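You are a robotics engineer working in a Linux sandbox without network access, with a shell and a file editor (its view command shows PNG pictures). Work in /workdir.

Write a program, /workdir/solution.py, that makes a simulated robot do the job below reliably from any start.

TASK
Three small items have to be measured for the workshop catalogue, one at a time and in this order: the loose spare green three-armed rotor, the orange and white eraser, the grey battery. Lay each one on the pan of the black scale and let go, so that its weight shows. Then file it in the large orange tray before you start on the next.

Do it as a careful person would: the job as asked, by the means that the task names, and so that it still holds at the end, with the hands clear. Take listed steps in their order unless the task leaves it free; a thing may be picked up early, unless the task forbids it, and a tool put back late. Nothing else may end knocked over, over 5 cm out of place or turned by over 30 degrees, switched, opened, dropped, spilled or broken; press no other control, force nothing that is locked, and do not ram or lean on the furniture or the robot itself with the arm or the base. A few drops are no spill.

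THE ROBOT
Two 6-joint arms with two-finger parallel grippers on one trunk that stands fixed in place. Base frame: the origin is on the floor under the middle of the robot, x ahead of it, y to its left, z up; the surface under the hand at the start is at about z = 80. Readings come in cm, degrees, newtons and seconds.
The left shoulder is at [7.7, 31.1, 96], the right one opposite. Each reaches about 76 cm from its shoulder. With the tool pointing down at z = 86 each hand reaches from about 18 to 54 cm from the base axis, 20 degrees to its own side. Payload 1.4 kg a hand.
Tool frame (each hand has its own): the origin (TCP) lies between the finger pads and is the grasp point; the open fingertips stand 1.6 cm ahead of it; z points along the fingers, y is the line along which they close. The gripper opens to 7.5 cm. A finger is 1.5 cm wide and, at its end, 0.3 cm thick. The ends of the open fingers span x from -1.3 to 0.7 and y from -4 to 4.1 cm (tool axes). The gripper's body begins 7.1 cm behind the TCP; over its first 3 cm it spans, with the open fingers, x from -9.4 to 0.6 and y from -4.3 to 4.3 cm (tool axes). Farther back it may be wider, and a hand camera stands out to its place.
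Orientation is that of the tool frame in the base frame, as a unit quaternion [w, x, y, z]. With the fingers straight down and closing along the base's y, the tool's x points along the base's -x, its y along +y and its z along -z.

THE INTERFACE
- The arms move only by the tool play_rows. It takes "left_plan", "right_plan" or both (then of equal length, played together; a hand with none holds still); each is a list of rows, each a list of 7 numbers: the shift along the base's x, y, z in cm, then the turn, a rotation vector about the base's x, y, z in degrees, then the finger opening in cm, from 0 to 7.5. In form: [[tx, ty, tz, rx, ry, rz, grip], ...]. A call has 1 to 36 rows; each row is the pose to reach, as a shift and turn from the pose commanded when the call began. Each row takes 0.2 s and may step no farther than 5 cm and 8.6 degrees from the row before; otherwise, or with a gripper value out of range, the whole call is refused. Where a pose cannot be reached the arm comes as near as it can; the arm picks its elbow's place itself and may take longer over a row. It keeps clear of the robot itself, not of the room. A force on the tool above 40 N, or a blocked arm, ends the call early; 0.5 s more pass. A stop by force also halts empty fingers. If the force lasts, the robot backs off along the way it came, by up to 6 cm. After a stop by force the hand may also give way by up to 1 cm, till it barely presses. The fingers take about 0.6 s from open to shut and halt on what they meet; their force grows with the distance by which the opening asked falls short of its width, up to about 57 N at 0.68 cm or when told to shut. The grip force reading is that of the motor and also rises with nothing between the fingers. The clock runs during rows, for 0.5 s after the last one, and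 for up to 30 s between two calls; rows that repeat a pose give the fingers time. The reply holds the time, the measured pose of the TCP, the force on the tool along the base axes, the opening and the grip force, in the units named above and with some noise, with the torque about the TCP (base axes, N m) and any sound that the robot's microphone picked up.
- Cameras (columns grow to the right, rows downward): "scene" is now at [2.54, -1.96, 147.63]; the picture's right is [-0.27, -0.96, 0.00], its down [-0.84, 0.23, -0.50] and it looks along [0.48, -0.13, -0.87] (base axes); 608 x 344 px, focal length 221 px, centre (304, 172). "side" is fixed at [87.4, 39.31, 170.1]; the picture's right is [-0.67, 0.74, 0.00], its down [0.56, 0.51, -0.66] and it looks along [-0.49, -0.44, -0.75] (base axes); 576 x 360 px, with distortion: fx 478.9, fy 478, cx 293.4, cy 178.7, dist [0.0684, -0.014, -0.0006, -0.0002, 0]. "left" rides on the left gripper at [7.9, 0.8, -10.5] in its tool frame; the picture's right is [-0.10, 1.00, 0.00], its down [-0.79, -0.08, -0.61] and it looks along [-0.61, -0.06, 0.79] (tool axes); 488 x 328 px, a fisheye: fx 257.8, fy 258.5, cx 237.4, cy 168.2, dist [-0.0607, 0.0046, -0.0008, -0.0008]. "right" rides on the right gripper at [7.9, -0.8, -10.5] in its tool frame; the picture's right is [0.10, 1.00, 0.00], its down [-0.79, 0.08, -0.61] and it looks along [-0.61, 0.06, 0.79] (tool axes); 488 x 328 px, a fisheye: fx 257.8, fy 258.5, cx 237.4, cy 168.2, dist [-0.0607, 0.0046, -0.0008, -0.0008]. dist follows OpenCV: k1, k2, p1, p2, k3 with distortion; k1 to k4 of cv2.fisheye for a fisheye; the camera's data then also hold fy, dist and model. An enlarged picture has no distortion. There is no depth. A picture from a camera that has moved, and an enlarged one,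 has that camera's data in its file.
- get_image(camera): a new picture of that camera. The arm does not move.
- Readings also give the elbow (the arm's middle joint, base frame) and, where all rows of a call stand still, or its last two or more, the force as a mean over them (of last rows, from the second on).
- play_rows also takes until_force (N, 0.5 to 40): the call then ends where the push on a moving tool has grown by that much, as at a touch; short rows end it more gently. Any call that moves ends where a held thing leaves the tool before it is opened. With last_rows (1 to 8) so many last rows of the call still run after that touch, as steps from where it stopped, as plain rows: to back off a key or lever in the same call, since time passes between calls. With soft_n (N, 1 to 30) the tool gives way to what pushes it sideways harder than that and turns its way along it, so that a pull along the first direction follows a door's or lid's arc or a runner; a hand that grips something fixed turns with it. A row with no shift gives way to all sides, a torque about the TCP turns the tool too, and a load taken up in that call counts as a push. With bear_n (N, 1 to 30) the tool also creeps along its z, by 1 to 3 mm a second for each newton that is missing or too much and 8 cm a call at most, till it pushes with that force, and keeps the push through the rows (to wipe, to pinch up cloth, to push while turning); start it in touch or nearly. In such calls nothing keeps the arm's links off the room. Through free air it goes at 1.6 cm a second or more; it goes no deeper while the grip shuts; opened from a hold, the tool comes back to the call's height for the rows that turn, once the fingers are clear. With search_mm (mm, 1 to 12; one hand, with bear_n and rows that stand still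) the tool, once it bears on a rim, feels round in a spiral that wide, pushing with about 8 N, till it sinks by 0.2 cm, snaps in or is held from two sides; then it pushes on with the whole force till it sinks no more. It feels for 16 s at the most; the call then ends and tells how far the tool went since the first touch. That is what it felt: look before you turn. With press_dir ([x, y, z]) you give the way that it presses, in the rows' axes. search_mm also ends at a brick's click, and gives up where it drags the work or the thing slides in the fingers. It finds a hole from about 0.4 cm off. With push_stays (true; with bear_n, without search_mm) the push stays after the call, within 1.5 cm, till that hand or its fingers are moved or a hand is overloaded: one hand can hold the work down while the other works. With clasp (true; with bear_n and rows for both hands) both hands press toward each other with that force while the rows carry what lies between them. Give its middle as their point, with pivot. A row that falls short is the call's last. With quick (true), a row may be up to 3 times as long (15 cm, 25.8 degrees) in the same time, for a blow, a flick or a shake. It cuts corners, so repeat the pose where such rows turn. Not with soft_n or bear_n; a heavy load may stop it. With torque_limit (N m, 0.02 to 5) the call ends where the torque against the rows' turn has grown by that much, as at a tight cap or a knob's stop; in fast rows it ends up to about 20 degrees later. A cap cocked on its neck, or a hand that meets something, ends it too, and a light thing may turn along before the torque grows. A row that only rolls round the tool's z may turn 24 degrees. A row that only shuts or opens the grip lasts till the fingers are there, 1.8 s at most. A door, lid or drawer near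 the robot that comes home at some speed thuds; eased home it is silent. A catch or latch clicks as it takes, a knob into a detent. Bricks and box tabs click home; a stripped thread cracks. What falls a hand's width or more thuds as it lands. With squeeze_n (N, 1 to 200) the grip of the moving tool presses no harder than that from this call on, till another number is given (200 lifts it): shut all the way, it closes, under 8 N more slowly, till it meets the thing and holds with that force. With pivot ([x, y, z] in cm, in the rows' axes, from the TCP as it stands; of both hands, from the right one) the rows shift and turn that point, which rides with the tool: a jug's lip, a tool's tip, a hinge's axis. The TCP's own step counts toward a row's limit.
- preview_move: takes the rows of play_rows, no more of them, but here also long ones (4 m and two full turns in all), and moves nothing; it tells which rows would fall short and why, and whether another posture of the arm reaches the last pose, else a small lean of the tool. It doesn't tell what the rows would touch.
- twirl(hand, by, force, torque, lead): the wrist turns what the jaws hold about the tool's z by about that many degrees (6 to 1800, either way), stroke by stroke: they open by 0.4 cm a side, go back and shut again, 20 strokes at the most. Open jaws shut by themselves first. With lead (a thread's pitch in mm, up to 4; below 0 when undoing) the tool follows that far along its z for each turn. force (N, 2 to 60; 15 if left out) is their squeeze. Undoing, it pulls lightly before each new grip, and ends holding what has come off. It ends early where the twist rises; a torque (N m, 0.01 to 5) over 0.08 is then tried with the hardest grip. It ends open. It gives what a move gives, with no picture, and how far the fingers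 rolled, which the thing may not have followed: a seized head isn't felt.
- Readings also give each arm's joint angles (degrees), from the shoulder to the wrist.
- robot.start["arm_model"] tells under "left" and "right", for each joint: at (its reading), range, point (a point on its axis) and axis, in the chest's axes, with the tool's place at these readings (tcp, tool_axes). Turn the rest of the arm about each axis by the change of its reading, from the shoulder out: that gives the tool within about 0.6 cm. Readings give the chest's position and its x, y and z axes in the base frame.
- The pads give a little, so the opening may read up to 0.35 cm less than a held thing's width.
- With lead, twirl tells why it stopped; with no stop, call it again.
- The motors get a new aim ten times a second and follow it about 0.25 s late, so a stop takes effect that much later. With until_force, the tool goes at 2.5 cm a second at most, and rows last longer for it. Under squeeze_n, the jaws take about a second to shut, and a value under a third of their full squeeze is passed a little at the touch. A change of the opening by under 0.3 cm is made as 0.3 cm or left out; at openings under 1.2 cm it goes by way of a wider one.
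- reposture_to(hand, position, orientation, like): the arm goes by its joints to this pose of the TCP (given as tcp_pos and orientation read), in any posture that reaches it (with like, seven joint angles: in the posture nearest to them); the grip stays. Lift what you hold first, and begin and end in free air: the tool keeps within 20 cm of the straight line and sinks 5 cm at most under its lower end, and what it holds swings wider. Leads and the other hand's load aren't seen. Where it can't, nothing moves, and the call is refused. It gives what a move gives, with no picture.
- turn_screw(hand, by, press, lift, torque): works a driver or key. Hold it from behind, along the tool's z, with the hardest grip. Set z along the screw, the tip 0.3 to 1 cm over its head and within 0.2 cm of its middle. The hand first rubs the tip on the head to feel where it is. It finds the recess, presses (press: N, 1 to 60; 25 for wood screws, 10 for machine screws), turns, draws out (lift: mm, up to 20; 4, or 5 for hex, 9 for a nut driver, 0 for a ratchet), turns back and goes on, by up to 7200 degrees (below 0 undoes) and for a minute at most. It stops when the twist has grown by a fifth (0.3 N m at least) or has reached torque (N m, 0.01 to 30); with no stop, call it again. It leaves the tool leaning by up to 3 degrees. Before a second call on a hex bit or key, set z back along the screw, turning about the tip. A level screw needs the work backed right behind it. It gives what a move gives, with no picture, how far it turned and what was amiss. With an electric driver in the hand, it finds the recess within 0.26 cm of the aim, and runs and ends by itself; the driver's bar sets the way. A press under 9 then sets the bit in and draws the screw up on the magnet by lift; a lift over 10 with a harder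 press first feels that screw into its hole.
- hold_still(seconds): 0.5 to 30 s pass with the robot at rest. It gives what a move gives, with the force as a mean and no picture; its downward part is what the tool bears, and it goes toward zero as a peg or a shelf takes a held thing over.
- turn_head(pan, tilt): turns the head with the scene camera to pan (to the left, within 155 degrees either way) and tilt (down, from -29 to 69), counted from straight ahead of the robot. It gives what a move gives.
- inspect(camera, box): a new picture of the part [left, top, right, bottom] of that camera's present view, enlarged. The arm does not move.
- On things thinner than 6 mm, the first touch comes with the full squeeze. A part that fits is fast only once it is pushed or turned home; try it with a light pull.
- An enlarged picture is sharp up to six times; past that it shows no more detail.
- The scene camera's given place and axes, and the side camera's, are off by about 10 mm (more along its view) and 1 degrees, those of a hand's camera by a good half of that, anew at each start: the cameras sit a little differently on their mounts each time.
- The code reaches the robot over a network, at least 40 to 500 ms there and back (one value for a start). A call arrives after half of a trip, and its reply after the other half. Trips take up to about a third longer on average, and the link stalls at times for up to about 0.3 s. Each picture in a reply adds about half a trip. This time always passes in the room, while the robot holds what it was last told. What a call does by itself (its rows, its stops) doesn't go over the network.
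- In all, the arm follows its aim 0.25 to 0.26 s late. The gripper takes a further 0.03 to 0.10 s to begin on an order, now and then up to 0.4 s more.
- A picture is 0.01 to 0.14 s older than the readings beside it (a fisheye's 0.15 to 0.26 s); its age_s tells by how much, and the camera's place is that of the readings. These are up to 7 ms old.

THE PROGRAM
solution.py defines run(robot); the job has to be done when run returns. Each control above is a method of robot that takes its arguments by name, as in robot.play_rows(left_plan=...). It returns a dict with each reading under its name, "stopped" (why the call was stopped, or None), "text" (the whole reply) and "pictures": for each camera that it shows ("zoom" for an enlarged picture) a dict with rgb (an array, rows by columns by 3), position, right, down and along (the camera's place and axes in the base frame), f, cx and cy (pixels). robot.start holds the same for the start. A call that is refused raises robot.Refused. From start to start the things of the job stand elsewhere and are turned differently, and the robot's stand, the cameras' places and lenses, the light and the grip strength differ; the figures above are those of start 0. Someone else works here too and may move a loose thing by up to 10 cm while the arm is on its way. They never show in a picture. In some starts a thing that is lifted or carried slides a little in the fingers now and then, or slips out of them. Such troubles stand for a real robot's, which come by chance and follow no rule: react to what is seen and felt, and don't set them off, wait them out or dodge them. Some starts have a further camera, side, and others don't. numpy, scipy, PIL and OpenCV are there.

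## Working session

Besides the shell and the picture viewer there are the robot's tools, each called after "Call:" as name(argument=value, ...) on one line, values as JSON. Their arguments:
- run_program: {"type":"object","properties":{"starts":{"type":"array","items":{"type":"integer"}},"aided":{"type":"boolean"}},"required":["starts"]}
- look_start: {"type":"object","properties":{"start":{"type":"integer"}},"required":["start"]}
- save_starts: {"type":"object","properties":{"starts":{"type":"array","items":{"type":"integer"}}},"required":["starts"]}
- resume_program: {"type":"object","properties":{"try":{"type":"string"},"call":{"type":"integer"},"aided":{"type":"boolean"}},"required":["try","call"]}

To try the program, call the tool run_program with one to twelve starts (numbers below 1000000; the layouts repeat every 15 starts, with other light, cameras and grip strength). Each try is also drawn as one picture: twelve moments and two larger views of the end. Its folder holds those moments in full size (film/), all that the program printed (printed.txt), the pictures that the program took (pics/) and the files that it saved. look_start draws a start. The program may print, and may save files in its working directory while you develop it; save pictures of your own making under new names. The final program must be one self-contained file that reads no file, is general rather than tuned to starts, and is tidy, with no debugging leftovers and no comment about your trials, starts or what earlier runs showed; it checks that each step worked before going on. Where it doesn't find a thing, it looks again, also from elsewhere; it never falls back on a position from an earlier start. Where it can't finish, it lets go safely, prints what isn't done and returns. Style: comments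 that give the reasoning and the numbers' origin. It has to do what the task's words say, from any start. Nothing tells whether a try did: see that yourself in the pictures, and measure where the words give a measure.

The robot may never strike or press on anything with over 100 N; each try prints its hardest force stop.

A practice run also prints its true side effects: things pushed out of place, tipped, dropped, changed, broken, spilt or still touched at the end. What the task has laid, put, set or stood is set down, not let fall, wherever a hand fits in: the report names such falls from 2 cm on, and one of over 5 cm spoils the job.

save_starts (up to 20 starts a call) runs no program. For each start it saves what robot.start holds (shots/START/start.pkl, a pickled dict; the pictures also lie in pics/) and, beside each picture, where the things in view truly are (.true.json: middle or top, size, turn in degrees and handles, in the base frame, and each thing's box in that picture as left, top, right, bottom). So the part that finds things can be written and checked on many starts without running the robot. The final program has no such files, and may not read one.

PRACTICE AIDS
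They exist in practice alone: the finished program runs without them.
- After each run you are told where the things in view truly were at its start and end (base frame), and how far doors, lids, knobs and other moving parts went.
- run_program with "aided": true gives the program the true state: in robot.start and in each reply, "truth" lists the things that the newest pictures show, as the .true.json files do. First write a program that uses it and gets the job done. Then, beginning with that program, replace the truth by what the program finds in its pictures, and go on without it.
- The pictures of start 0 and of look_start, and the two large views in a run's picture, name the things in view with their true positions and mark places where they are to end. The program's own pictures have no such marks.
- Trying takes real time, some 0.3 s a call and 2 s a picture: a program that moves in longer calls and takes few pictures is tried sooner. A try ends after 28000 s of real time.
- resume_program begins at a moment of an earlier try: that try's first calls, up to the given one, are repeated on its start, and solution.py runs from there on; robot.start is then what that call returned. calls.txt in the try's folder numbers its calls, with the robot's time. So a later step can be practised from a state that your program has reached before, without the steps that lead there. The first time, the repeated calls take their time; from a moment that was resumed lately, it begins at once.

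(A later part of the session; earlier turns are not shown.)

```bash
cd /workdir && sed -n 420,889p main.py
```

```text
    def holding(self):
        return self.opening == 0 and self.width() > 0.3     # half the thinnest item

    def view(self, half=0.46):
        """The part of the fisheye's picture round the fingertips; half is in radians."""
        lens = self.robot.start['pictures'][self.side]
        centre = np.array([lens['cx'], lens['cy'] - 0.155 * lens['f']])
        box = np.clip([centre - half * lens['f'], centre + half * lens['f']], 0, lens['rgb'].shape[1::-1])
        reply = self.robot.inspect(camera=self.side, box=box.astype(int).ravel().tolist())
        return View(reply['pictures']['zoom'], self.mount)

    def calibrate(self):
        """Find the shut fingertips, a dark wedge, in the picture: the camera sits up to
        half a centimetre off its given place.  Returns whether they were found."""
        self.grip(0)
        view = self.view()
        tcp, tool = self.tool()
        apex = tcp + tool @ APEX
        column, row = nominal = view.pixels(apex[:2], apex[2])
        scale = view.focal / ((apex - view.position) @ view.axes[2])     # pixels a centimetre
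        dark = view.cues[DARK, 1:-1, 1:-1]
        inside = int(row + 3.5 * scale), int(column)
        ground = np.median(dark[int(row - 2 * scale):int(row)])
        regions = cv2.connectedComponents((dark > (dark[inside] + ground) / 2).astype(np.uint8))[1]
        rows, columns = np.nonzero(regions == regions[inside])
        end = columns[rows < rows.min() + 0.3 * scale]
        error = (nominal - [end.mean(), rows.min()]) / scale
        if dark[inside] - ground < 1 or np.ptp(end) > scale or np.abs(error).max() > 1.3:
            return False
        self.mount = self.mount + error
        return True

    # How it moves

    def play(self, rows, **options):
        plan = [[*map(float, row), self.opening] for row in rows]
        try:
            self.reading = self.robot.play_rows(**{self.side + '_plan': plan}, **options)
        except self.robot.Refused as refusal:
            raise Setback(f'a move was refused: {refusal}') from None
        if self.reading['stopped']:
            raise Setback(f'the {self.side} arm stopped: {self.reading["stopped"]}')

    def grip(self, opening):
        self.opening = float(opening)
        # The row is repeated since fingers that rub on the ground are slow to get there.
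        self.play([np.zeros(6)] * 3, squeeze_n=SQUEEZE)

    def go(self, aim, height, lean, step=3.5, rows=24):
        """Take the fingertips there in a straight line, in calls of at most so many rows.
        The height is made good in every call, so short calls keep a carried thing level."""
        self.parked = False
        goal = np.r_[aim[:2], self.bearing(aim) + wrap(aim[2] - self.bearing(aim)), lean, height]
        for _ in range(30):
            tcp, tool = self.tool()
            now = np.r_[self.pose(), self.lean(), self.tip()[2]]
            way = goal - now
            # 6 degrees of yaw with 3 of lean stay under the 8.6 allowed for a row.
            needed = 2 + int(max(np.linalg.norm(way[[0, 1, 4]]) / step, abs(way[2]) / 6, abs(way[3]) / 3))
            count, plan = min(needed, rows), []
            for i in range(1, count + 1):
                x, y, yaw, tilt, z = now + way * i / [needed, needed, needed, needed, count]
                turned = attitude(yaw, tilt)
                plan.append([*([x, y, z] - turned @ TIP - tcp),
                             *Rotation.from_matrix(turned @ tool.T).as_rotvec(degrees=True)])
            self.play(plan)
            if needed <= rows:
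                return
        raise Setback(f'the {self.side} hand did not get there')

    def shift(self, way):
        count = max(2, 1 + int(np.linalg.norm(way)))
        self.play([[*(np.array(way) * (i + 1) / count), 0, 0, 0] for i in range(count)])

    def rise(self, height):
        """Straight up.  Friction swallows 1 to 2.5 cm of a command, hence the repeats."""
        for _ in range(4):
            if self.tip()[2] < height - 0.3:
                self.shift([0, 0, height - self.tip()[2]])

    def descend(self, aim, height):
        """Down through free air, steering for the aim."""
        for _ in range(6):
            tip = self.tip()
            if tip[2] > height + 0.25:
                self.shift([*(aim[:2] - tip[:2]), max(height - tip[2], -1.5)])

    def land(self, aim, floor):
        """Down in steps of 0.4 cm until the hand stays behind, then ease off.

        The force reading is too full of friction to tell a touch, but the height does.
        The arm gives about 4 N a centimetre: a lag of 0.6 cm means a touch where one is
        due, while higher up it must exceed the 2 cm that friction alone can cause."""
        lag = 0
        for _ in range(20):
            tip = self.tip()
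            # Only sideways steering: steering outward would disturb the height.
            across = unit(self.bearing(tip) + 90)
            steer = 0 if lag else np.clip((aim[:2] - tip[:2]) @ across, -0.3, 0.3)
            self.shift([*(steer * across), -0.4])
            sunk = tip[2] - self.tip()[2]
            lag = 0 if sunk > 0.25 else lag + 0.4 - sunk
            if lag > (0.6 if self.tip()[2] < floor + 0.9 else 2.0):
                return self.shift([0, 0, 0.5 + 0.6 * lag])
            if self.tip()[2] < floor - 1.5:
                break
        raise Setback(f'the {self.side} hand felt no ground')

    def set_down(self, aim, floor):
        self.descend(aim, floor + 2.2)
        self.land(aim, floor)
        self.grip(self.width() + 1.6)

    def park(self):
        """Out to the side and 16 cm up, which leaves the head camera a free view."""
        if not self.parked:
            self.rise(BENCH + 7)
            self.go(np.array([26, 52 * self.outward, 20 * self.outward]), BENCH + 16, LEANS[0], step=4)
            self.parked = True


# ---------------------------------------------------------------- the job

# Things are carried 4.2 cm over the bench: 2 cm clear of the scale and the tray's rim,
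# and too low to come to harm if they slip out.
CARRY = BENCH + 4.2
LOOK, CLOSE_LOOK = 7.0, 3.2     # fingertips over the ground for the hand camera's looks
MARGINS = (1.4, 1.0, 0.7)       # room between an open finger and the item, as space allows

Plan = namedtuple('Plan', 'cost arm lean hold margin spot')


def finger_marks(item, hold, margin):
    """Points, in the item's frame, on the ground that the fingers need."""
    out = item.width / 2 + np.linspace(0.3, margin + 0.5, 4)
    return placed([(x, side * y) for x in (-0.6, 0.6) for side in (-1, 1) for y in out], hold)


class Job:
    def __init__(self, robot):
        self.robot = robot
        self.arms = [Arm(robot, 'left'), Arm(robot, 'right')]
        self.cameras = {}       # the last whole picture of each camera that stands still
        self.poses = {}         # what the last survey found, as the head camera places it
        self.known = {}         # where each thing was last seen or left
        self.tried = {}         # where each item lay when a hand last went for it
        self.misses = Counter()     # failed grasps, by item and hold
        self.offsets = []       # (arm, place, where that arm finds what the head sees there)
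        self.weighed, self.filed = set(), set()

    # Looking

    def zoom(self, camera, point, height, half):
        """A view of `half` cm to either side of a point."""
        lens = self.cameras[camera]
        ray = np.array([lens['right'], lens['down'], lens['along']]) @ (np.r_[point[:2], height] - lens['position'])
        size = np.array(lens['rgb'].shape[1::-1])
        centre = [lens['cx'], lens['cy']] + lens['f'] * ray[:2] / ray[2]
        extent = lens['f'] * half / ray[2] * size / size[0]
        box = np.clip([centre - extent, centre + extent], 0, size).astype(int)
        return View(self.robot.inspect(camera=camera, box=box.ravel().tolist())['pictures']['zoom'])

    def viewpoints(self):
        """Sets of views of the bench, each with its middle; later ones only on demand."""
        tiles = [np.array([40, y]) for y in (27, -5, -36)]    # overlapping by a tray's length
        for camera in ('scene', 'scene', 'side'):
            if camera in self.cameras:
                yield [(self.zoom(camera, tile, BENCH, 37), tile) for tile in tiles]
        for arm in self.arms:
            views = []
            for y in (35, 10):
                arm.go(np.array([36, y * arm.outward, 0]), BENCH + 15, LEANS[0])
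                views.append((arm.view(half=0.8), np.array([42, y * arm.outward])))
            arm.park()
            yield views

    def search(self, views):
        seen = {}
        for thing in (SCALE, TRAY) + ITEMS:
            floor = (lambda points: floor_under(points, seen)) if thing in ITEMS else flat(BENCH)
            decoy = compose(seen[SCALE], LOGO) if thing is BATTERY and SCALE in seen else None
            score, pose = max((thing.find(view, middle, 30, floor, self.known.get(thing), decoy)
                               for view, middle in views), key=lambda result: result[0])
            if score >= thing.least:
                seen[thing] = pose
        return seen

    def survey(self):
        """Find the scale, the tray and the item whose turn it is, and the others if they show."""
        needed = [SCALE, TRAY] + [item for item in ITEMS if item not in self.filed][:1]
        self.poses = found = {}
        for views in self.viewpoints():
            seen = self.search(views)
            # Each camera is off by its own few centimetres; things that two of them see tell by how much.
            shifts = [found[thing][:2] - seen[thing][:2] for thing in seen if thing in found]
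            for thing in seen:
                found.setdefault(thing, seen[thing] + [*np.median(shifts or [(0, 0)], 0), 0])
            missing = [thing.name for thing in needed if thing not in found]
            if not missing:
                self.known.update(found)
                return
        raise Setback('cannot find the ' + ' or the '.join(missing))

    def lies_in(self, item, place):
        # 0.4 cm is the doubt in the two poses.
        return place.area.gap(self.poses[place], placed(item.footprint, self.poses[item])).max() < 0.4

    def next_move(self):
        """The first item that is not yet weighed and filed, and where it has to go."""
        for item in ITEMS:
            if item not in self.poses:
                if item in self.filed:      # the tray's near wall can hide it
                    continue
                self.survey()
            if item not in self.weighed and self.lies_in(item, SCALE):
                readout = compose(self.poses[SCALE], READOUT[2:])
                if shows_weight(self.zoom('scene', readout, BENCH + SCALE.floor, 15), self.poses[SCALE]):
                    self.weighed.add(item)
            if item not in self.weighed:
                return item, SCALE
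            if not self.lies_in(item, TRAY):
                self.filed.discard(item)
                return item, TRAY
            self.filed.add(item)
        return None

    def offset(self, arm, pose):
        """From the head camera's pose of a thing to the arm's: up to 4 cm, mostly the
        camera's error.  The nearest grasp tells it, one by the same arm for choice."""
        if not self.offsets:
            return np.zeros(3)
        return min(reversed(self.offsets), key=lambda entry: np.linalg.norm(entry[1] - pose[:2])
                   + 30 * (entry[0] is not arm))[2]

    # Planning

    def room(self, item, points, floor):
        """The distance from sets of points (..., m, 2) to what stands up from that floor."""
        gaps = [other.gap(self.poses[other], points) for other in ITEMS
                if other is not item and other in self.poses]
        gaps.append(np.abs(TRAY.area.gap(self.poses[TRAY], points) - 0.15) - 0.15)     # its wall
        if floor < BENCH + SCALE.floor:
            gaps.append(SCALE.gap(self.poses[SCALE], points))
        else:   # The tare button must not be touched, so it gets a berth of its own.
            gaps.append(BUTTON.gap(self.poses[SCALE], points) - 0.8)
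        return np.min(gaps, 0).min(-1)

    def spots(self, item, hold, place):
        """Poses for the item in a place, and what each costs."""
        middle = compose(self.poses[place], place.area[2:])
        grid = np.mgrid[-8:9, -5:6].reshape(2, -1).T
        poses = np.concatenate([np.c_[placed(grid, middle), np.full(len(grid), yaw)]
                                for yaw in range(0, 360, 15)])
        points = placed(np.vstack([item.footprint, finger_marks(item, hold, 0.8)]), poses)
        inside = -place.area.gap(self.poses[place], points).max(-1)
        poses, points, inside = poses[inside > 0.5], points[inside > 0.5], inside[inside > 0.5]
        # A thing lands within some 2 cm of its aim, so that much is kept from the edge.
        costs = (3 * np.maximum(2.3 - inside, 0)
                 + 3 * np.maximum(1.5 - self.room(item, points, BENCH + place.floor), 0)
                 + place.pull * np.linalg.norm(poses[:, :2] - middle[:2], axis=1))
        if place is SCALE and item is not ROTOR:
            # Pointing away from the robot it suits either hand, and cannot roll off the bench.
            costs += 2 * np.abs(unit(poses[:, 2])[:, 1])
        return poses, costs - costs.min()

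    def best_spot(self, arm, lean, hold, place, spots, bound=np.inf):
        """The cheapest of the spots that this arm reaches, if it costs less than bound."""
        poses, costs = spots
        aims = compose(poses, hold) + self.offset(arm, self.poses[place])
        costs = costs + arm.strain(aims)
        spot = None
        for i in np.argsort(costs)[:150]:
            if costs[i] >= bound:
                break
            cost = costs[i] + arm.stretch(aims[i], [CARRY], lean)
            if cost < bound:
                bound, spot = cost, poses[i]
        return bound, spot

    def plan(self, item, place):
        """Choose the arm, the hold and the spot.  One lean serves at both ends, so that
        the item is laid as flat as it lay."""
        pose = self.poses[item]
        floor = float(floor_under(pose[:2], self.poses))
        best = Plan(np.inf, *[None] * 5)
        for hold, hold_cost in item.holds:
            hold_cost += self.misses[item, hold]
            # The fingers come down within some 0.8 cm of their aim.
            cramp, margin = min(
                (1.5 * (MARGINS[0] - margin) + 8 * max(0.8 - self.room(
                    item, placed(finger_marks(item, hold, margin), pose), floor), 0), margin)
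                for margin in MARGINS)
            if hold_cost + cramp >= best.cost:
                continue
            spots = self.spots(item, hold, place)
            for arm in self.arms:
                aim = compose(pose, hold) + self.offset(arm, pose)
                for lean in LEANS:
                    cost = hold_cost + cramp + (lean - LEANS[0]) / 10 + arm.strain(aim)
                    if cost < best.cost:
                        cost += arm.stretch(aim, [floor, floor + LOOK], lean)
                    if cost < best.cost:
                        rest, spot = self.best_spot(arm, lean, hold, place, spots, best.cost - cost)
                        if spot is not None:
                            best = Plan(cost + rest, arm, lean, hold, margin, spot)
        return best if best.arm else None

    # Handling

    def sight(self, arm, item, expected, floor, limit):
        """The item's pose as the hand's camera sees it, if within limit of the expected."""
        radius = limit + item.mark[0] + 1
        score, pose = item.find(arm.view(), expected, radius, flat(floor), expected, slack=0.5)
        # The fingers hide up to half of the rotor, and shade the other two.
        if score < item.least - 0.08:
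            raise Setback(f'the {item.name} is gone from under the hand')
        if not item.close(pose, expected, limit, 25):
            self.known[item] = pose - self.offset(arm, pose)
            raise Setback(f'the {item.name} is not where it was expected')
        return np.r_[pose[:2], expected[2] + wrap(pose[2] - expected[2], item.period)]

    def pick(self, item, plan):
        arm, lean, hold = plan.arm, plan.lean, plan.hold
        listed = self.poses[item]
        floor = float(floor_under(listed[:2], self.poses))
        # An item more than 3 cm off was moved, which voids the plan, unless the head camera
        # has now seen it twice at the same place: then the error is that camera's.
        steady = item in self.tried and item.close(listed, self.tried[item], 0.7, 10)
        self.tried[item] = listed
        pose = listed + self.offset(arm, listed)
        arm.opening = item.width + 2 * plan.margin
        arm.go(compose(pose, hold), floor + LOOK + 1.5, lean)
        arm.go(compose(pose, hold), floor + LOOK, lean)
        pose = self.sight(arm, item, pose, floor + arm.sag, 6 if steady else 3)
        for _ in range(5):
            arm.go(compose(pose, hold), floor + CLOSE_LOOK + 1.5, lean, step=2)
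            arm.descend(compose(pose, hold), floor + CLOSE_LOOK)
            pose = self.sight(arm, item, pose, floor + arm.sag, 2)
            aim = compose(pose, hold)
            if np.any(np.abs(relative(aim, arm.pose())) > [1.2, 0.9, 8]):
                continue
            arm.descend(aim, floor + 2.2)
            arm.land(aim, floor)
            # The fingertips now stand on the ground, so their height is the ground's.
            ground = arm.tip()[2]
            pose = self.sight(arm, item, pose, ground, 2.5)
            ahead, aside, _ = np.abs(relative(compose(pose, hold), arm.pose()))
            if aside < plan.margin - 0.15:      # no finger stands on the item
                arm.sag = float(np.clip(ground - floor, -0.3, 1.3))
                if ahead < 1.0:
                    break
            arm.rise(floor + CLOSE_LOOK + 1.5)
        else:
            self.misses[item, hold] += 1
            raise Setback(f'the fingers did not get round the {item.name}')
        self.offsets.append((arm, listed[:2], np.r_[pose[:2] - listed[:2], 0]))
        arm.origin = arm.pose(), floor, lean
        arm.grip(0)
        # The pads give, so a width may read 0.35 cm short; more than is due means two things.
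        if not arm.holding() or arm.width() > item.width + 0.6:
            arm.grip(item.width + 2 * plan.margin)
            self.misses[item, hold] += 1
            raise Setback(f'the {item.name} was not gripped')
        arm.rise(CARRY + arm.sag / 2)

    def has_moved(self, place):
        """Look for the place past the arm that hovers over it, and note it if it has moved."""
        old = self.poses[place]
        score, new = place.find(self.zoom('scene', old, BENCH, 34), old, 18, flat(BENCH), old)
        if score < place.least + 0.1 or place.close(new, old, 1.2, 8):
            return False
        new[2] = old[2] + wrap(new[2] - old[2], place.period)
        for thing, pose in self.poses.items():
            if thing is place or place.gap(old, pose[:2]) < 0:     # what lies in it went along
                self.known[thing] = self.poses[thing] = compose(new, relative(pose, old))
        return True

    def lay(self, item, plan, place):
        arm, lean, hold, spot = plan.arm, plan.lean, plan.hold, plan.spot
        for _ in range(4):
            aim = compose(spot, hold) + self.offset(arm, spot)
            for _ in range(2):      # the second move makes good what the first fell short
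                arm.go(aim, CARRY + arm.sag / 2, lean, step=2, rows=5)
            if not arm.holding():
                raise Setback(f'the {item.name} slipped out')
            if not self.has_moved(place):
                if np.linalg.norm(arm.pose()[:2] - aim[:2]) > 1.5:
                    break
                self.known[item] = spot
                return arm.set_down(aim, BENCH + place.floor)
            spot = self.best_spot(arm, lean, hold, place, self.spots(item, hold, place))[1]
            if spot is None:
                break
        raise Setback(f'the {item.name} could not be brought to the {place.name}')

    def carry(self, item, place):
        plan = self.plan(item, place)
        if plan is None and place is TRAY and not self.lies_in(item, SCALE):
            # No one arm reaches both ends; the pan, which both reach, serves as a stage.
            place, plan = SCALE, self.plan(item, SCALE)
        if plan is None:
            raise Setback(f'no arm can take the {item.name} to the {place.name}')
        self.pick(item, plan)
        try:
            self.lay(item, plan, place)
        except Setback:
            self.known[item] = plan.arm.pose() - self.offset(plan.arm, plan.arm.pose())
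            raise

    def withdraw(self):
        """Put back whatever a hand still holds, and park both."""
        for arm in self.arms:
            if arm.holding() and arm.origin:
                aim, floor, lean = arm.origin
                arm.rise(CARRY)
                arm.go(aim, CARRY + arm.sag / 2, lean, step=2, rows=5)
                arm.set_down(aim, floor)
            arm.park()

    def prepare(self):
        self.withdraw()
        # Straight ahead and 60 degrees down, the head has all of the bench in view.
        self.robot.turn_head(pan=0, tilt=60)
        self.cameras['scene'] = self.robot.get_image(camera='scene')['pictures']['scene']
        if 'side' in self.robot.start['pictures']:
            self.cameras['side'] = self.robot.start['pictures']['side']
        for arm in self.arms:
            # The fingertips need a light ground behind them; try further in over the bench.
            for y in (45, 35, 25):
                arm.go(np.array([28, y * arm.outward, 0]), BENCH + 14, LEANS[0])
                if arm.calibrate():
                    break

    def work(self):
        # Six moves and a last look do the job; the other rounds are for setbacks.
        for _ in range(24):
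            try:
                if not self.cameras:
                    self.prepare()
                self.withdraw()
                self.survey()
                move = self.next_move()
                if move is None:
                    return
                self.carry(*move)
            except Setback as setback:
                print(f'Looking again: {setback}.')

    def finish(self):
        for _ in range(3):
            try:
                self.withdraw()
                break
            except Setback as setback:
                print(f'While withdrawing: {setback}.')
        for item in ITEMS:
            if item not in self.weighed:
                print(f'Not done: the {item.name} is neither weighed nor filed.')
            elif item not in self.filed:
                print(f'Not done: the {item.name} is weighed, but not seen in the tray.')
        if len(self.filed) == len(ITEMS):
            print('All three items are weighed and filed.')


def run(robot):
    job = Job(robot)
    try:
        job.work()
    finally:
        job.finish()
```

```bash
cd /workdir && cat dev_tail.py && ls runs && cat runs/008_start7/log.txt
```

```text
# ======== development logging (not part of the final program)
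import pickle as _pk, time as _t, builtins as _b
_LOG=[]; _DATA=[]; _TRACE=[]; _J={}
def _l(*a): _LOG.append('%6.1f '%_J.get('t',0)+' '.join(str(np.round(x,2).tolist()) if isinstance(x,(np.ndarray,float,np.floating)) else str(x) for x in a))
def print(*a): _l('PRINT',*a); _b.print(*a)
_NAMES=dict(rotor='spare printed rotor without magnets',eraser='eraser',battery='grey battery',scale='bench scale pan',tray='orange block tray')
def _truth(name):
    for t in _J.get('truth') or []:
        if t['name']==_NAMES[name]: return np.r_[t.get('centre') or t['top'],t['yaw'],t.get('tilt',0)]
class _Robot:
    def __init__(s,r): s._r=r; s.start=r.start; s.Refused=r.Refused; _J['truth']=r.start.get('truth')
    def __getattr__(s,n):
        f=getattr(s._r,n)
        def g(**k):
            r=f(**k); _J['n']=_J.get('n',0)+1
            if 'time' in r: _J['t']=r['time']
            if r.get('truth'): _J['truth']=r['truth']
            if n=='inspect': _J['pic']=r['pictures']['zoom']; _J['cam']=k['camera']; _DATA.append(dict(cam=k['camera'],pic=_J['pic'],truth=r.get('truth'),fits=[],t=_J.get('t'),n=_J['n']))
            if n=='play_rows': _TRACE.append((k,{a:b for a,b in r.items() if a not in('pictures',)}))
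            return r
        return g
def _wrap(cls,name,after):
    f=getattr(cls,name)
    def g(*a,**k):
        t0=_t.process_time(); r=f(*a,**k); after(r,_t.process_time()-t0,*a,**k); return r
    setattr(cls,name,g)
def _vi(r,dt,s,pic,mount=(0,0)): s._d=_DATA[-1]; s._d['mount']=np.array(mount)
_wrap(View,'__init__',_vi)
def _fi(r,dt,s,view,centre,radius,floor,expected=None,decoy=None,slack=0):
    view._d['fits'].append(dict(name=s.name,score=float(r[0]),pose=r[1],floor=None if r[1] is None else float(floor(r[1][:2])),expected=expected,radius=radius))
    if radius<25: _l('   find',s.name,view._d['cam'],'#%d'%[id(d) for d in _DATA].index(id(view._d)),float(r[0]),r[1],'d',None if r[1] is None else np.r_[r[1][:2]-expected[:2],wrap(r[1][2]-expected[2],s.period)])
_wrap(Thing,'find',_fi)
def _se(r,dt,s,views):
    sc={}
    for v,_ in views:
        for f in v._d['fits']: sc[f['name']]=max(sc.get(f['name'],0),round(f['score'],2))
    _l('search %.1fs call %d'%(dt,_J['n']),sc)
    for t,p in r.items():
        if t in ITEMS: _l('      ',t.name,p,'vs known',None if t not in s.known else np.r_[p[:2]-s.known[t][:2],wrap(p[2]-s.known[t][2],t.period)],'true',_truth(t.name))
_wrap(Job,'search',_se)
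_wrap(Job,'plan',lambda r,dt,s,i,p:_l('PLAN %.1fs'%dt,i.name,p.name,*([] if r is None else ['cost',float(r.cost),r.arm.side,'lean',r.lean,'hold',np.array(r.hold,float),'margin',r.margin,'spot',r.spot,'local',relative(r.spot,s.poses[p])])))
_wrap(Arm,'calibrate',lambda r,dt,s:_l('calibrate',s.side,r,s.mount,'#%d'%(len(_DATA)-1)))
_wrap(Arm,'land',lambda r,dt,s,aim,floor:_l('   landed',relative(aim,s.pose()),'z',s.tip()[2]-floor,'elbow',s.reading[s.side+'_joint angles'][3]))
_wrap(Arm,'grip',lambda r,dt,s,o:_l('   grip',float(o),'->',s.width(),'z',s.tip()[2]))
_wrap(Job,'pick',lambda r,dt,s,i,p:_l('   picked offset',s.offsets[-1][2],'sag',p.arm.sag,'tip',p.arm.tip(),'true',_truth(i.name)))
_sw=shows_weight
def shows_weight(v,sc):
    r=_sw(v,sc); _l('   weight shows',r); return r
_run=run
def run(robot):
    try: _run(_Robot(robot))
    finally:
        open('log.txt','w').write('\n'.join(_LOG)+'\n'); _pk.dump(_DATA,open('data.pkl','wb')); _pk.dump(_TRACE,open('trace.pkl','wb'))
002_start0
003_start2
003_start3
003_start4
004_start2
004_start3
004_start4
005_start0
005_start7
006_start1
006_start11
006_start14
006_start2
006_start3
006_start4
006_start5
006_start6
006_start8
006_start9
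007_start0
007_start9
008_start0
008_start10
008_start12
008_start13
008_start4
008_start7
  13.4    grip 0.0 -> 0.0 z 93.99
  13.4 calibrate left True [0.0, 0.44] #0
  19.8    grip 0.0 -> 0.0 z 94.07
  19.8 calibrate right True [-0.32, 0.51] #1
  23.2 search 6.5s call 15 {'scale': 1.0, 'tray': 0.98, 'rotor': 1.0, 'eraser': 0.97, 'battery': 1.0}
  23.2        rotor [53.93, 18.61, 10.74] vs known None true [53.2, 18.5, 80.5, -49.0, 0.0]
  23.2        eraser [42.19, 16.27, 307.06] vs known None true [42.3, 15.5, 80.6, -53.0, 0.0]
  23.2        battery [34.67, 18.66, -0.63] vs known None true [34.9, 17.9, 80.5, 0.0, 0.0]
  23.2 PLAN 0.4s rotor scale cost 0.98 left lean 15 hold [-1.0, 1.73, 300.0] margin 1.4 spot [46.93, 2.11, 30.0] local [1.8, -0.0, 30.38]
  35.0    find rotor left #5 1.18 [53.45, 18.1, 10.78] d [-0.48, -0.51, 0.03]
  38.6    find rotor left #6 0.95 [53.64, 18.03, 13.19] d [0.19, -0.07, 2.41]
  48.0    landed [-0.12, -0.05, 3.22] z 0.23 elbow 73.5
  48.0    find rotor left #7 0.85 [53.65, 17.72, 10.03] d [0.01, -0.31, -3.15]
  50.9    grip 0.0 -> 0.7 z 80.21
  53.5    picked offset [-0.28, -0.89, 0.0] sag 0.23 tip [51.9, 19.68, 84.3] true [52.8, 18.8, 84.5, -50.0, 2.0]
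  59.0    find scale scene #8 0.91 [45.02, 2.15, -0.29] d [-0.11, 0.02, 0.09]
  69.7    landed [-0.47, -0.04, -0.02] z 0.27 elbow 73.5
  71.1    grip 2.3 -> 2.3 z 82.1
  77.4 search 7.1s call 57 {'scale': 1.18, 'tray': 1.17, 'rotor': 1.04, 'eraser': 1.14, 'battery': 1.18}
  77.4        rotor [47.08, 1.43, 31.82] vs known [0.15, -0.68, 1.82] true [46.4, 1.4, 82.3, -30.0, 0.0]
  77.4        eraser [42.17, 16.23, 307.54] vs known [-0.02, -0.05, 0.48] true [42.3, 15.5, 80.6, -53.0, 0.0]
  77.4        battery [34.7, 18.7, -1.38] vs known [0.03, 0.04, -0.75] true [34.9, 17.9, 80.5, 0.0, 0.0]
  77.4    find display scene #12 1.18 [36.66, 2.23, -0.47] d [0.04, 0.03, 0.03]
  77.4    weight shows True
  77.4 PLAN 0.5s rotor tray cost 1.67 right lean 22 hold [2.0, 0.0, 0.0] margin 1.4 spot [49.71, -25.02, 0.0] local [-5.0, -1.0, -2.13]
  90.9    find rotor right #13 1.18 [47.4, 2.93, 30.17] d [0.6, 2.39, -1.65]
  93.5    find rotor right #14 0.0 None d None
  93.5 PRINT Looking again: the rotor is gone from under the hand.
  99.0 search 6.7s call 69 {'scale': 1.18, 'tray': 1.17, 'rotor': 0.85, 'eraser': 1.15, 'battery': 1.18}
  99.0        rotor [41.51, 5.49, 29.88] vs known [-5.58, 4.06, -1.94] true [40.9, 5.2, 82.3, -30.0, 0.0]
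  99.0        eraser [42.19, 16.22, 307.74] vs known [0.02, -0.0, 0.2] true [42.3, 15.5, 80.6, -53.0, 0.0]
  99.0        battery [34.7, 18.68, 0.15] vs known [0.0, -0.02, 1.53] true [34.9, 17.9, 80.5, 0.0, 0.0]
  99.0 PLAN 0.5s rotor tray cost 1.4 right lean 15 hold [-1.0, -1.73, 420.0] margin 1.4 spot [51.62, -22.92, 300.0] local [-3.0, 1.0, -61.95]
 112.3    find rotor right #18 1.16 [41.56, 6.61, 30.67] d [0.33, 2.01, 0.79]
 115.8    find rotor right #19 0.98 [41.62, 6.29, 23.27] d [0.07, -0.32, -7.39]
 123.2    landed [0.01, -0.03, -7.72] z 0.91 elbow 62.7
 123.2    find rotor right #20 0.89 [41.2, 6.11, 31.74] d [-0.42, -0.18, 8.47]
 126.2    grip 0.0 -> 0.7 z 82.9
 128.2    picked offset [-0.31, 0.62, 0.0] sag 0.91 tip [41.41, 4.29, 84.73] true [40.8, 5.2, 84.2, -28.0, 2.0]
 135.4    find tray scene #21 0.86 [54.62, -23.74, 1.78] d [-0.04, 0.07, -0.17]
 145.0    landed [-0.44, -0.02, 0.21] z 0.84 elbow 90.1
 146.4    grip 2.3 -> 2.3 z 81.02
 152.0 search 6.4s call 109 {'scale': 1.18, 'tray': 1.16, 'rotor': 1.18, 'eraser': 1.15, 'battery': 1.18}
 152.0        rotor [50.91, -22.54, 60.25] vs known [-0.72, 0.38, 0.25] true [51.5, -21.8, 80.7, -119.0, 0.0]
 152.0        eraser [42.15, 16.23, 307.14] vs known [-0.04, 0.01, -0.6] true [42.3, 15.5, 80.6, -53.0, 0.0]
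 152.0        battery [34.66, 18.66, -0.47] vs known [-0.04, -0.02, -0.62] true [34.9, 17.9, 80.5, 0.0, 0.0]
 152.0 PLAN 0.6s eraser scale cost 1.21 left lean 15 hold [0.0, 0.0, 0.0] margin 1.4 spot [46.92, 2.13, 0.0] local [1.8, -0.0, 0.23]
 164.0    find eraser left #25 1.12 [42.34, 15.56, 307.21] d [0.47, 0.22, 0.07]
 166.5    find eraser left #26 1.17 [42.32, 15.76, 306.3] d [-0.02, 0.2, -0.91]
 175.9    landed [0.06, -0.0, -0.22] z 0.2 elbow 104.6
 175.9    find eraser left #27 1.18 [42.36, 15.67, 306.0] d [0.04, -0.09, -0.31]
 178.8    grip 0.0 -> 2.12 z 80.2
 181.4    picked offset [0.21, -0.56, 0.0] sag 0.2 tip [41.83, 15.96, 84.29] true [41.9, 15.7, 84.6, -54.0, 2.0]
 186.9    find scale scene #28 1.05 [45.08, 2.16, -0.46] d [-0.04, 0.02, -0.23]
 196.9    landed [-0.42, 0.3, -0.18] z 0.33 elbow 59.7
 198.3    grip 3.72 -> 3.72 z 82.12
 204.5 search 5.8s call 149 {'scale': 1.18, 'tray': 1.17, 'rotor': 1.18, 'eraser': 1.18, 'battery': 1.18}
 204.5        rotor [50.89, -22.54, 60.37] vs known [-0.02, -0.01, 0.12] true [51.5, -21.8, 80.7, -119.0, 0.0]
 204.5        eraser [47.62, 1.83, 1.91] vs known [0.69, -0.31, 1.91] true [47.7, 1.4, 82.4, 0.0, 0.0]
 204.5        battery [34.69, 18.68, -0.83] vs known [0.03, 0.02, -0.36] true [34.9, 17.9, 80.5, 0.0, 0.0]
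 204.5    find display scene #32 1.18 [36.66, 2.23, -0.37] d [0.03, 0.03, 0.1]
 204.5    weight shows True
 204.5 PLAN 0.7s eraser tray cost 3.13 right lean 22 hold [0.0, 0.0, 0.0] margin 1.4 spot [58.56, -25.64, 0.0] local [4.0, -2.0, -2.12]
 217.1    find eraser right #33 1.15 [48.11, 2.78, 3.7] d [0.8, 0.34, 1.79]
 219.6    find eraser right #34 1.18 [47.89, 2.52, 2.31] d [-0.23, -0.26, -1.4]
 228.0    landed [0.33, 0.14, -1.5] z 1.1 elbow 56.9
 228.0    find eraser right #35 1.17 [47.58, 2.33, 4.57] d [-0.3, -0.19, 2.27]
 230.9    grip 0.0 -> 2.12 z 82.97
 233.2    picked offset [-0.04, 0.5, 0.0] sag 1.1 tip [47.8, 2.46, 84.83] true [47.7, 1.4, 84.2, 5.0, 0.0]
 240.2    find tray scene #36 1.08 [54.63, -23.86, 1.61] d [0.14, -0.07, -0.51]
 248.7    landed [0.04, -0.02, -0.09] z 0.95 elbow 66.5
 250.1    grip 3.72 -> 3.72 z 81.17
 256.0 search 6.4s call 189 {'scale': 1.18, 'tray': 1.16, 'rotor': 1.18, 'eraser': 0.98, 'battery': 1.18}
 256.0        rotor [50.91, -22.54, 60.39] vs known [0.02, 0.0, 0.02] true [51.5, -21.8, 80.7, -119.0, 0.0]
 256.0        eraser [58.01, -25.4, 356.95] vs known [-0.55, 0.24, -3.05] true [58.2, -25.4, 80.8, 1.0, 0.0]
 256.0        battery [34.68, 18.67, -0.41] vs known [-0.01, -0.01, 0.42] true [34.9, 17.9, 80.5, 0.0, 0.0]
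 256.0 PLAN 0.3s battery scale cost 1.13 left lean 15 hold [0.0, 0.0, 0.0] margin 1.4 spot [46.93, 2.11, 0.0] local [1.8, 0.0, 0.38]
 267.2    find battery left #40 1.18 [34.99, 18.07, 0.28] d [0.1, -0.04, 0.68]
 269.7    find battery left #41 1.18 [35.16, 17.98, 1.1] d [0.17, -0.09, 0.82]
 279.0    landed [0.03, -0.03, 0.86] z 0.18 elbow 125.5
 279.0    find battery left #42 1.18 [34.88, 18.01, 0.46] d [-0.28, 0.03, -0.64]
 282.0    grip 0.0 -> 0.92 z 80.16
 284.7    picked offset [0.2, -0.66, 0.0] sag 0.18 tip [34.65, 18.33, 84.19] true [34.4, 18.2, 84.5, 0.0, 1.0]
 290.1    find scale scene #43 1.05 [45.09, 2.15, -0.47] d [-0.05, 0.02, -0.1]
 299.8    landed [-0.22, 0.09, -0.31] z 0.33 elbow 60.1
 301.2    grip 2.52 -> 2.52 z 82.13
 307.4 search 5.9s call 229 {'scale': 1.18, 'tray': 1.16, 'rotor': 1.18, 'eraser': 0.99, 'battery': 1.18}
 307.4        rotor [50.93, -22.54, 60.47] vs known [0.02, 0.0, 0.08] true [51.5, -21.8, 80.7, -119.0, 0.0]
 307.4        eraser [58.02, -25.4, 357.23] vs known [0.01, -0.0, 0.28] true [58.2, -25.4, 80.8, 1.0, 0.0]
 307.4        battery [47.13, 1.94, -0.34] vs known [0.2, -0.17, -0.34] true [47.1, 1.5, 82.3, 0.0, 0.0]
 307.4    find display scene #47 1.18 [36.66, 2.24, -0.44] d [0.03, 0.04, 0.01]
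 307.4    weight shows True
 307.4 PLAN 0.5s battery tray cost 2.8 right lean 22 hold [0.0, 0.0, 0.0] margin 1.4 spot [48.74, -27.03, 45.0] local [-6.0, -3.0, 42.88]
 319.8    find battery right #48 1.18 [47.38, 2.89, -0.37] d [0.29, 0.44, -0.04]
 322.2    find battery right #49 1.18 [47.46, 2.96, -1.33] d [0.08, 0.07, -0.96]
 333.5    landed [0.16, 0.07, -1.04] z 1.2 elbow 57.5
 333.5    find battery right #50 1.12 [47.09, 2.91, -0.23] d [-0.38, -0.05, 1.11]
 336.4    grip 0.0 -> 0.92 z 82.81
 339.4    picked offset [-0.04, 0.96, 0.0] sag 1.2 tip [47.28, 2.93, 84.91] true [47.1, 1.7, 84.4, 0.0, 5.0]
 346.6    find tray scene #51 0.86 [54.66, -23.79, 2.49] d [0.03, 0.02, 0.37]
 357.1    landed [-0.17, 0.11, -0.1] z 0.71 elbow 99.6
 358.6    grip 2.52 -> 2.52 z 80.86
 364.6 search 6.6s call 275 {'scale': 1.18, 'tray': 1.16, 'rotor': 1.18, 'eraser': 0.99, 'battery': 1.18}
 364.6        rotor [50.91, -22.54, 60.31] vs known [-0.02, -0.0, -0.16] true [51.5, -21.8, 80.7, -119.0, 0.0]
 364.6        eraser [58.02, -25.4, 357.01] vs known [-0.0, 0.01, -0.22] true [58.2, -25.4, 80.8, 1.0, 0.0]
 364.6        battery [47.8, -26.57, 49.07] vs known [-0.94, 0.47, 4.07] true [48.1, -26.4, 80.7, 46.0, 63.0]
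 364.6 PRINT All three items are weighed and filed.
```

```bash
cd /workdir && cut -c1-200 runs/008_start10/log.txt | grep -v "^ *[0-9.]* \{8\}" | head -130
```

```text
  12.6    grip 0.0 -> 0.0 z 94.03
  12.6 calibrate left True [0.26, 0.53] #0
  19.0    grip 0.0 -> 0.0 z 93.95
  19.0 calibrate right True [-0.32, -0.31] #1
  22.3 search 6.9s call 15 {'scale': 0.97, 'tray': 0.98, 'rotor': 1.0, 'eraser': 1.0, 'battery': 1.0}
  22.3 PLAN 0.4s rotor scale cost 0.36 left lean 15 hold [-1.0, -1.73, 240.0] margin 1.4 spot [42.42, 5.27, 90.0] local [1.8, -0.0, 90.78]
  34.1    find rotor left #5 1.18 [50.68, 26.83, 107.04] d [0.03, -0.28, -5.04]
  36.5    find rotor left #6 1.18 [50.53, 26.58, 106.51] d [-0.15, -0.26, -0.53]
  45.7    landed [-0.11, -0.03, -0.23] z 0.26 elbow 79.0
  45.7    find rotor left #7 1.18 [50.44, 26.42, 106.3] d [-0.1, -0.16, -0.21]
  48.7    grip 0.0 -> 0.7 z 80.21
  51.8    picked offset [-0.22, -0.69, 0.0] sag 0.26 tip [52.03, 26.04, 84.56] true [49.3, 27.4, 84.8, -69.0, 3.0]
  57.7    find scale scene #8 1.01 [40.53, 5.31, -0.01] d [-0.09, 0.02, 0.77]
  67.4    landed [-0.22, 0.01, -0.06] z 0.38 elbow 78.9
  68.8    grip 2.32 -> 2.34 z 82.2
  75.0 search 6.8s call 55 {'scale': 1.15, 'tray': 1.16, 'rotor': 1.18, 'eraser': 1.18, 'battery': 1.18}
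  75.0    find display scene #12 1.18 [32.16, 5.34, -0.48] d [0.1, 0.01, -0.27]
  75.0    weight shows True
  75.0 PLAN 0.5s rotor tray cost 0.75 right lean 15 hold [-1.0, 1.73, 300.0] margin 1.4 spot [48.34, -33.45, 60.0] local [-4.0, -1.0, -16.9]
  88.2    find rotor right #13 1.1 [42.04, 7.93, 90.32] d [0.06, 3.12, -2.88]
  88.2 PRINT Looking again: the rotor is not where it was expected.
  92.3 search 6.6s call 63 {'scale': 1.16, 'tray': 1.17, 'rotor': 1.1, 'eraser': 1.17, 'battery': 1.18}
  92.3 PLAN 0.4s rotor tray cost 0.75 right lean 15 hold [-1.0, 1.73, 300.0] margin 1.4 spot [48.35, -33.46, 60.0] local [-4.0, -1.0, -17.08]
 105.0    find rotor right #17 1.1 [42.02, 7.89, 90.99] d [0.03, 3.11, -2.07]
 108.7    find rotor right #18 1.16 [41.68, 6.7, 89.45] d [-0.34, -1.19, -1.54]
 118.0    landed [0.16, 0.06, -1.89] z 1.19 elbow 63.3
 118.0    find rotor right #19 0.86 [41.36, 5.89, 83.51] d [-0.32, -0.81, -5.95]
 120.9    grip 0.0 -> 0.68 z 83.18
 122.9    picked offset [-0.85, 0.41, 0.0] sag 1.19 tip [39.83, 5.53, 84.9] true [41.7, 5.7, 83.9, -87.0, 1.0]
 132.1    find tray scene #20 1.01 [48.27, -29.32, 77.19] d [0.0, 0.01, 0.11]
 141.5    landed [-0.27, 0.04, -0.02] z 1.01 elbow 103.6
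 142.9    grip 2.3 -> 2.32 z 81.17
 148.1 search 6.3s call 106 {'scale': 1.15, 'tray': 1.17, 'rotor': 1.18, 'eraser': 1.18, 'battery': 1.18}
 148.1 PLAN 0.5s eraser scale cost 1.32 left lean 15 hold [0.0, 0.0, 0.0] margin 1.4 spot [42.37, 5.27, 0.0] local [1.8, 0.0, 0.56]
 161.3    find eraser left #24 1.18 [34.76, 19.48, 252.59] d [0.17, -0.45, -4.63]
 163.8    find eraser left #25 1.18 [34.75, 19.46, 250.24] d [-0.0, -0.02, -2.35]
 173.1    landed [-0.04, -0.02, -2.15] z 0.2 elbow 122.1
 173.1    find eraser left #26 1.18 [34.76, 19.53, 250.27] d [0.0, 0.06, 0.03]
 175.9    grip 0.0 -> 2.13 z 80.17
 178.5    picked offset [-0.05, -1.1, 0.0] sag 0.2 tip [34.21, 19.68, 84.17] true [33.9, 20.1, 84.5, -104.0, 2.0]
 187.1    find scale scene #27 1.05 [40.66, 5.28, 359.64] d [0.09, -0.0, 0.2]
 196.8    landed [-0.51, 0.31, -0.36] z 0.57 elbow 83.4
 198.2    grip 3.73 -> 3.72 z 82.32
 204.2 search 6.3s call 148 {'scale': 1.15, 'tray': 1.16, 'rotor': 1.18, 'eraser': 1.18, 'battery': 1.18}
 204.2    find display scene #31 1.18 [32.16, 5.35, -0.33] d [0.1, -0.01, 0.13]
 204.2    weight shows True
 204.2 PLAN 0.7s eraser tray cost 1.73 right lean 15 hold [-1.0, 0.0, 0.0] margin 1.4 spot [48.41, -24.24, 0.0] local [5.0, 1.0, -77.07]
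 217.0    find eraser right #32 1.13 [41.65, 6.49, 3.36] d [-0.36, 1.35, -2.93]
 220.4    find eraser right #33 1.07 [37.09, 8.38, 2.56] d [-4.56, 1.89, -0.8]
 220.4 PRINT Looking again: the eraser is not where it was expected.
 225.9 search 6.2s call 161 {'scale': 1.15, 'tray': 1.17, 'rotor': 1.18, 'eraser': 1.16, 'battery': 1.18}
 225.9 PLAN 0.4s eraser tray cost 0.98 right lean 15 hold [0.0, 0.0, 0.0] margin 1.4 spot [48.39, -24.26, 15.0] local [5.0, 1.0, -62.41]
 238.3    find eraser right #37 1.13 [36.9, 8.93, 1.9] d [-0.28, 1.49, -0.14]
 241.8    find eraser right #38 1.18 [36.74, 8.28, 2.79] d [-0.16, -0.65, 0.89]
 250.0    landed [0.26, 0.22, 1.1] z 1.4 elbow 61.3
 250.0    find eraser right #39 1.17 [36.8, 7.95, 3.64] d [0.06, -0.33, 0.85]
 253.1    grip 0.0 -> 2.13 z 83.39
 255.5    picked offset [-1.23, 0.94, 0.0] sag 1.3 tip [36.56, 8.03, 84.73] true [37.7, 6.4, 83.7, 4.0, 0.0]
 262.8    find tray scene #40 0.94 [48.37, -29.32, 76.84] d [0.1, 0.04, -0.57]
 275.4    landed [-0.47, 0.11, 0.14] z 1.16 elbow 95.9
 276.8    grip 3.71 -> 3.7 z 81.07
 282.4 search 6.4s call 205 {'scale': 1.15, 'tray': 1.17, 'rotor': 1.18, 'eraser': 0.99, 'battery': 1.18}
 282.4 PLAN 0.3s battery scale cost 1.2 left lean 15 hold [0.0, 0.0, 0.0] margin 1.4 spot [42.42, 5.28, 0.0] local [1.8, -0.0, 0.6]
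 293.7    find battery left #44 1.18 [34.94, 37.61, 79.25] d [-0.93, 1.23, -5.44]
 296.1    find battery left #45 1.18 [34.9, 37.33, 80.29] d [-0.04, -0.28, 1.05]
 305.2    landed [-0.02, -0.03, 0.98] z 0.19 elbow 126.2
 305.2    find battery left #46 1.07 [34.92, 37.07, 78.86] d [0.02, -0.26, -1.43]
 308.2    grip 0.0 -> 0.91 z 80.14
 310.8    picked offset [-1.0, -0.41, 0.0] sag 0.19 tip [34.33, 37.22, 84.34] true [34.5, 36.4, 84.7, -96.0, 4.0]
 318.4    find scale scene #47 1.05 [40.67, 5.29, 359.62] d [0.05, -0.01, 0.23]
 328.9    landed [-0.08, 0.08, 0.37] z 0.36 elbow 83.9
 330.2    grip 2.51 -> 2.53 z 82.21
 336.2 search 6.5s call 247 {'scale': 1.15, 'tray': 1.16, 'rotor': 1.18, 'eraser': 1.0, 'battery': 1.18}
 336.2    find display scene #51 1.18 [32.16, 5.34, -0.5] d [0.09, -0.04, -0.01]
 336.2    weight shows True
 336.2 PLAN 0.4s battery tray cost 1.64 right lean 15 hold [0.0, 0.0, 0.0] margin 1.4 spot [50.92, -26.85, 0.0] local [3.0, -2.0, -77.25]
 349.1    find battery right #52 1.18 [41.48, 6.82, 1.68] d [0.13, 1.29, -2.33]
 351.6    find battery right #53 1.08 [41.64, 6.36, 2.21] d [0.16, -0.46, 0.53]
 362.8    landed [0.08, -0.1, 0.06] z 1.34 elbow 52.0
 362.8    find battery right #54 1.03 [41.56, 6.05, 1.48] d [-0.08, -0.31, -0.73]
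 365.7    grip 0.0 -> 0.91 z 83.2
 366.7    picked offset [-0.64, 0.94, 0.0] sag 1.3 tip [41.67, 6.34, 84.58] true [41.7, 4.7, 83.7, -176.0, 18.0]
 374.0    find tray scene #55 1.02 [48.34, -29.35, 77.44] d [0.04, -0.02, 0.19]
 385.4    landed [-0.08, -0.01, -0.29] z 1.01 elbow 88.7
 386.7    grip 2.51 -> 2.51 z 81.02
 392.5 search 6.5s call 292 {'scale': 1.16, 'tray': 1.15, 'rotor': 1.18, 'eraser': 1.02, 'battery': 1.13}
 392.5 PRINT All three items are weighed and filed.
```

```bash
cd /workdir && grep -h "calibrate" runs/00[78]_*/log.txt; grep -h "landed" runs/008_*/log.txt | awk '{print $0}' | head -100; ls runs/008_start7
```

```text
  13.5 calibrate left True [-0.11, -0.79] #0
  20.3 calibrate right False [0.0, 0.0] #1
  23.4 calibrate right True [-0.07, 0.22] #2
  13.7 calibrate left True [-0.35, -0.15] #0
  20.6 calibrate right False [0.0, 0.0] #1
  23.7 calibrate right True [-0.06, -0.52] #2
  13.3 calibrate left True [0.11, 0.81] #0
  20.1 calibrate right True [0.07, -0.14] #1
  12.6 calibrate left True [0.26, 0.53] #0
  19.0 calibrate right True [-0.32, -0.31] #1
  13.9 calibrate left True [-0.08, 0.29] #0
  20.9 calibrate right True [0.56, 0.1] #1
  13.2 calibrate left True [0.9, 0.04] #0
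  19.4 calibrate right True [-0.09, 0.15] #1
  14.1 calibrate left True [0.12, 0.49] #0
  20.8 calibrate right True [-0.43, -0.28] #1
  13.4 calibrate left True [0.0, 0.44] #0
  19.8 calibrate right True [-0.32, 0.51] #1
  51.8    landed [-0.03, -0.0, 0.94] z 0.25 elbow 67.8
  72.7    landed [0.1, 0.03, 0.41] z 0.86 elbow 55.2
 106.9    landed [0.06, -0.0, 1.14] z 0.65 elbow 74.6
 130.8    landed [-0.13, 0.04, 0.46] z 0.62 elbow 104.4
 163.0    landed [-0.08, 0.05, 0.7] z 0.83 elbow 57.4
 185.3    landed [0.22, 0.11, 0.44] z 0.83 elbow 75.2
 218.0    landed [0.07, -0.01, -1.16] z 0.76 elbow 72.1
 242.8    landed [-0.06, -0.02, 0.05] z 0.73 elbow 83.4
 275.4    landed [-0.02, 0.05, -0.8] z 0.23 elbow 126.8
 299.6    landed [-0.09, 0.12, 0.47] z 0.6 elbow 53.8
 329.5    landed [0.27, 0.15, 0.16] z 0.96 elbow 64.1
 352.0    landed [-0.03, 0.11, -0.24] z 0.92 elbow 78.7
  45.7    landed [-0.11, -0.03, -0.23] z 0.26 elbow 79.0
  67.4    landed [-0.22, 0.01, -0.06] z 0.38 elbow 78.9
 118.0    landed [0.16, 0.06, -1.89] z 1.19 elbow 63.3
 141.5    landed [-0.27, 0.04, -0.02] z 1.01 elbow 103.6
 173.1    landed [-0.04, -0.02, -2.15] z 0.2 elbow 122.1
 196.8    landed [-0.51, 0.31, -0.36] z 0.57 elbow 83.4
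 250.0    landed [0.26, 0.22, 1.1] z 1.4 elbow 61.3
 275.4    landed [-0.47, 0.11, 0.14] z 1.16 elbow 95.9
 305.2    landed [-0.02, -0.03, 0.98] z 0.19 elbow 126.2
 328.9    landed [-0.08, 0.08, 0.37] z 0.36 elbow 83.9
 362.8    landed [0.08, -0.1, 0.06] z 1.34 elbow 52.0
 385.4    landed [-0.08, -0.01, -0.29] z 1.01 elbow 88.7
  50.6    landed [-0.1, -0.02, 1.9] z 0.33 elbow 107.4
  74.0    landed [-0.73, -0.06, 0.47] z 0.66 elbow 71.2
 112.8    landed [-0.19, 0.11, -6.14] z 0.24 elbow 70.1
 136.3    landed [-0.09, 0.0, 0.62] z 0.16 elbow 131.0
 167.5    landed [-0.09, 0.13, 1.12] z 0.39 elbow 124.5
 192.0    landed [-0.27, 0.25, 0.14] z 0.72 elbow 59.8
 229.4    landed [-0.24, -0.21, -0.87] z 0.32 elbow 58.4
 254.6    landed [-0.23, 0.02, -0.07] z 0.29 elbow 142.2
 288.3    landed [-0.0, 0.0, -0.64] z 0.3 elbow 110.5
 314.6    landed [-0.23, 0.21, 0.48] z 0.66 elbow 60.6
 349.6    landed [-0.09, -0.04, -0.1] z 0.33 elbow 56.8
 373.0    landed [-0.26, 0.02, -0.21] z 0.17 elbow 128.6
  49.2    landed [-0.03, -0.02, 1.87] z 0.2 elbow 101.8
  73.4    landed [-0.09, -0.01, -0.29] z 0.36 elbow 93.2
 109.8    landed [-0.02, -0.04, -1.93] z 0.38 elbow 88.3
 133.6    landed [0.03, -0.02, 0.58] z 0.23 elbow 108.7
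 166.6    landed [0.03, -0.01, -4.42] z 0.23 elbow 115.1
 190.7    landed [-0.22, 0.25, 0.6] z 0.34 elbow 80.7
 225.8    landed [-0.08, -0.04, 0.43] z 0.5 elbow 80.3
 251.5    landed [-0.55, 0.07, -0.23] z 0.31 elbow 104.2
 284.2    landed [0.04, 0.01, -0.25] z 0.17 elbow 133.4
 308.5    landed [-0.19, 0.09, -0.08] z 0.4 elbow 81.7
 342.5    landed [0.02, -0.04, -0.02] z 0.49 elbow 80.4
 367.6    landed [0.09, 0.01, -0.03] z 0.23 elbow 114.9
  49.8    landed [0.06, -0.06, 2.97] z 0.25 elbow 108.3
  72.5    landed [-0.27, 0.05, 0.2] z 0.42 elbow 92.0
 105.1    landed [0.05, 0.07, -6.37] z 0.82 elbow 60.5
 128.9    landed [-0.07, 0.02, 0.83] z 0.58 elbow 121.3
 161.1    landed [0.06, -0.11, -2.13] z 0.27 elbow 129.1
 186.5    landed [-0.11, 0.09, 0.5] z 0.51 elbow 84.2
 219.3    landed [0.14, 0.11, 0.12] z 0.86 elbow 55.3
 243.2    landed [-0.16, 0.0, -0.08] z 0.69 elbow 91.0
 274.0    landed [-0.07, -0.01, 0.06] z 0.29 elbow 138.1
 299.7    landed [-0.22, 0.2, 0.23] z 0.44 elbow 82.7
 333.9    landed [-0.24, -0.13, 0.18] z 0.86 elbow 54.5
 358.5    landed [-0.15, 0.01, -0.13] z 0.49 elbow 89.7
  48.0    landed [-0.12, -0.05, 3.22] z 0.23 elbow 73.5
  69.7    landed [-0.47, -0.04, -0.02] z 0.27 elbow 73.5
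 123.2    landed [0.01, -0.03, -7.72] z 0.91 elbow 62.7
 145.0    landed [-0.44, -0.02, 0.21] z 0.84 elbow 90.1
 175.9    landed [0.06, -0.0, -0.22] z 0.2 elbow 104.6
 196.9    landed [-0.42, 0.3, -0.18] z 0.33 elbow 59.7
 228.0    landed [0.33, 0.14, -1.5] z 1.1 elbow 56.9
 248.7    landed [0.04, -0.02, -0.09] z 0.95 elbow 66.5
 279.0    landed [0.03, -0.03, 0.86] z 0.18 elbow 125.5
 299.8    landed [-0.22, 0.09, -0.31] z 0.33 elbow 60.1
 333.5    landed [0.16, 0.07, -1.04] z 1.2 elbow 57.5
 357.1    landed [-0.17, 0.11, -0.1] z 0.71 elbow 99.6
calls.txt
data.pkl
film
film.png
log.txt
pics
printed.txt
solution.py
trace.pkl
```

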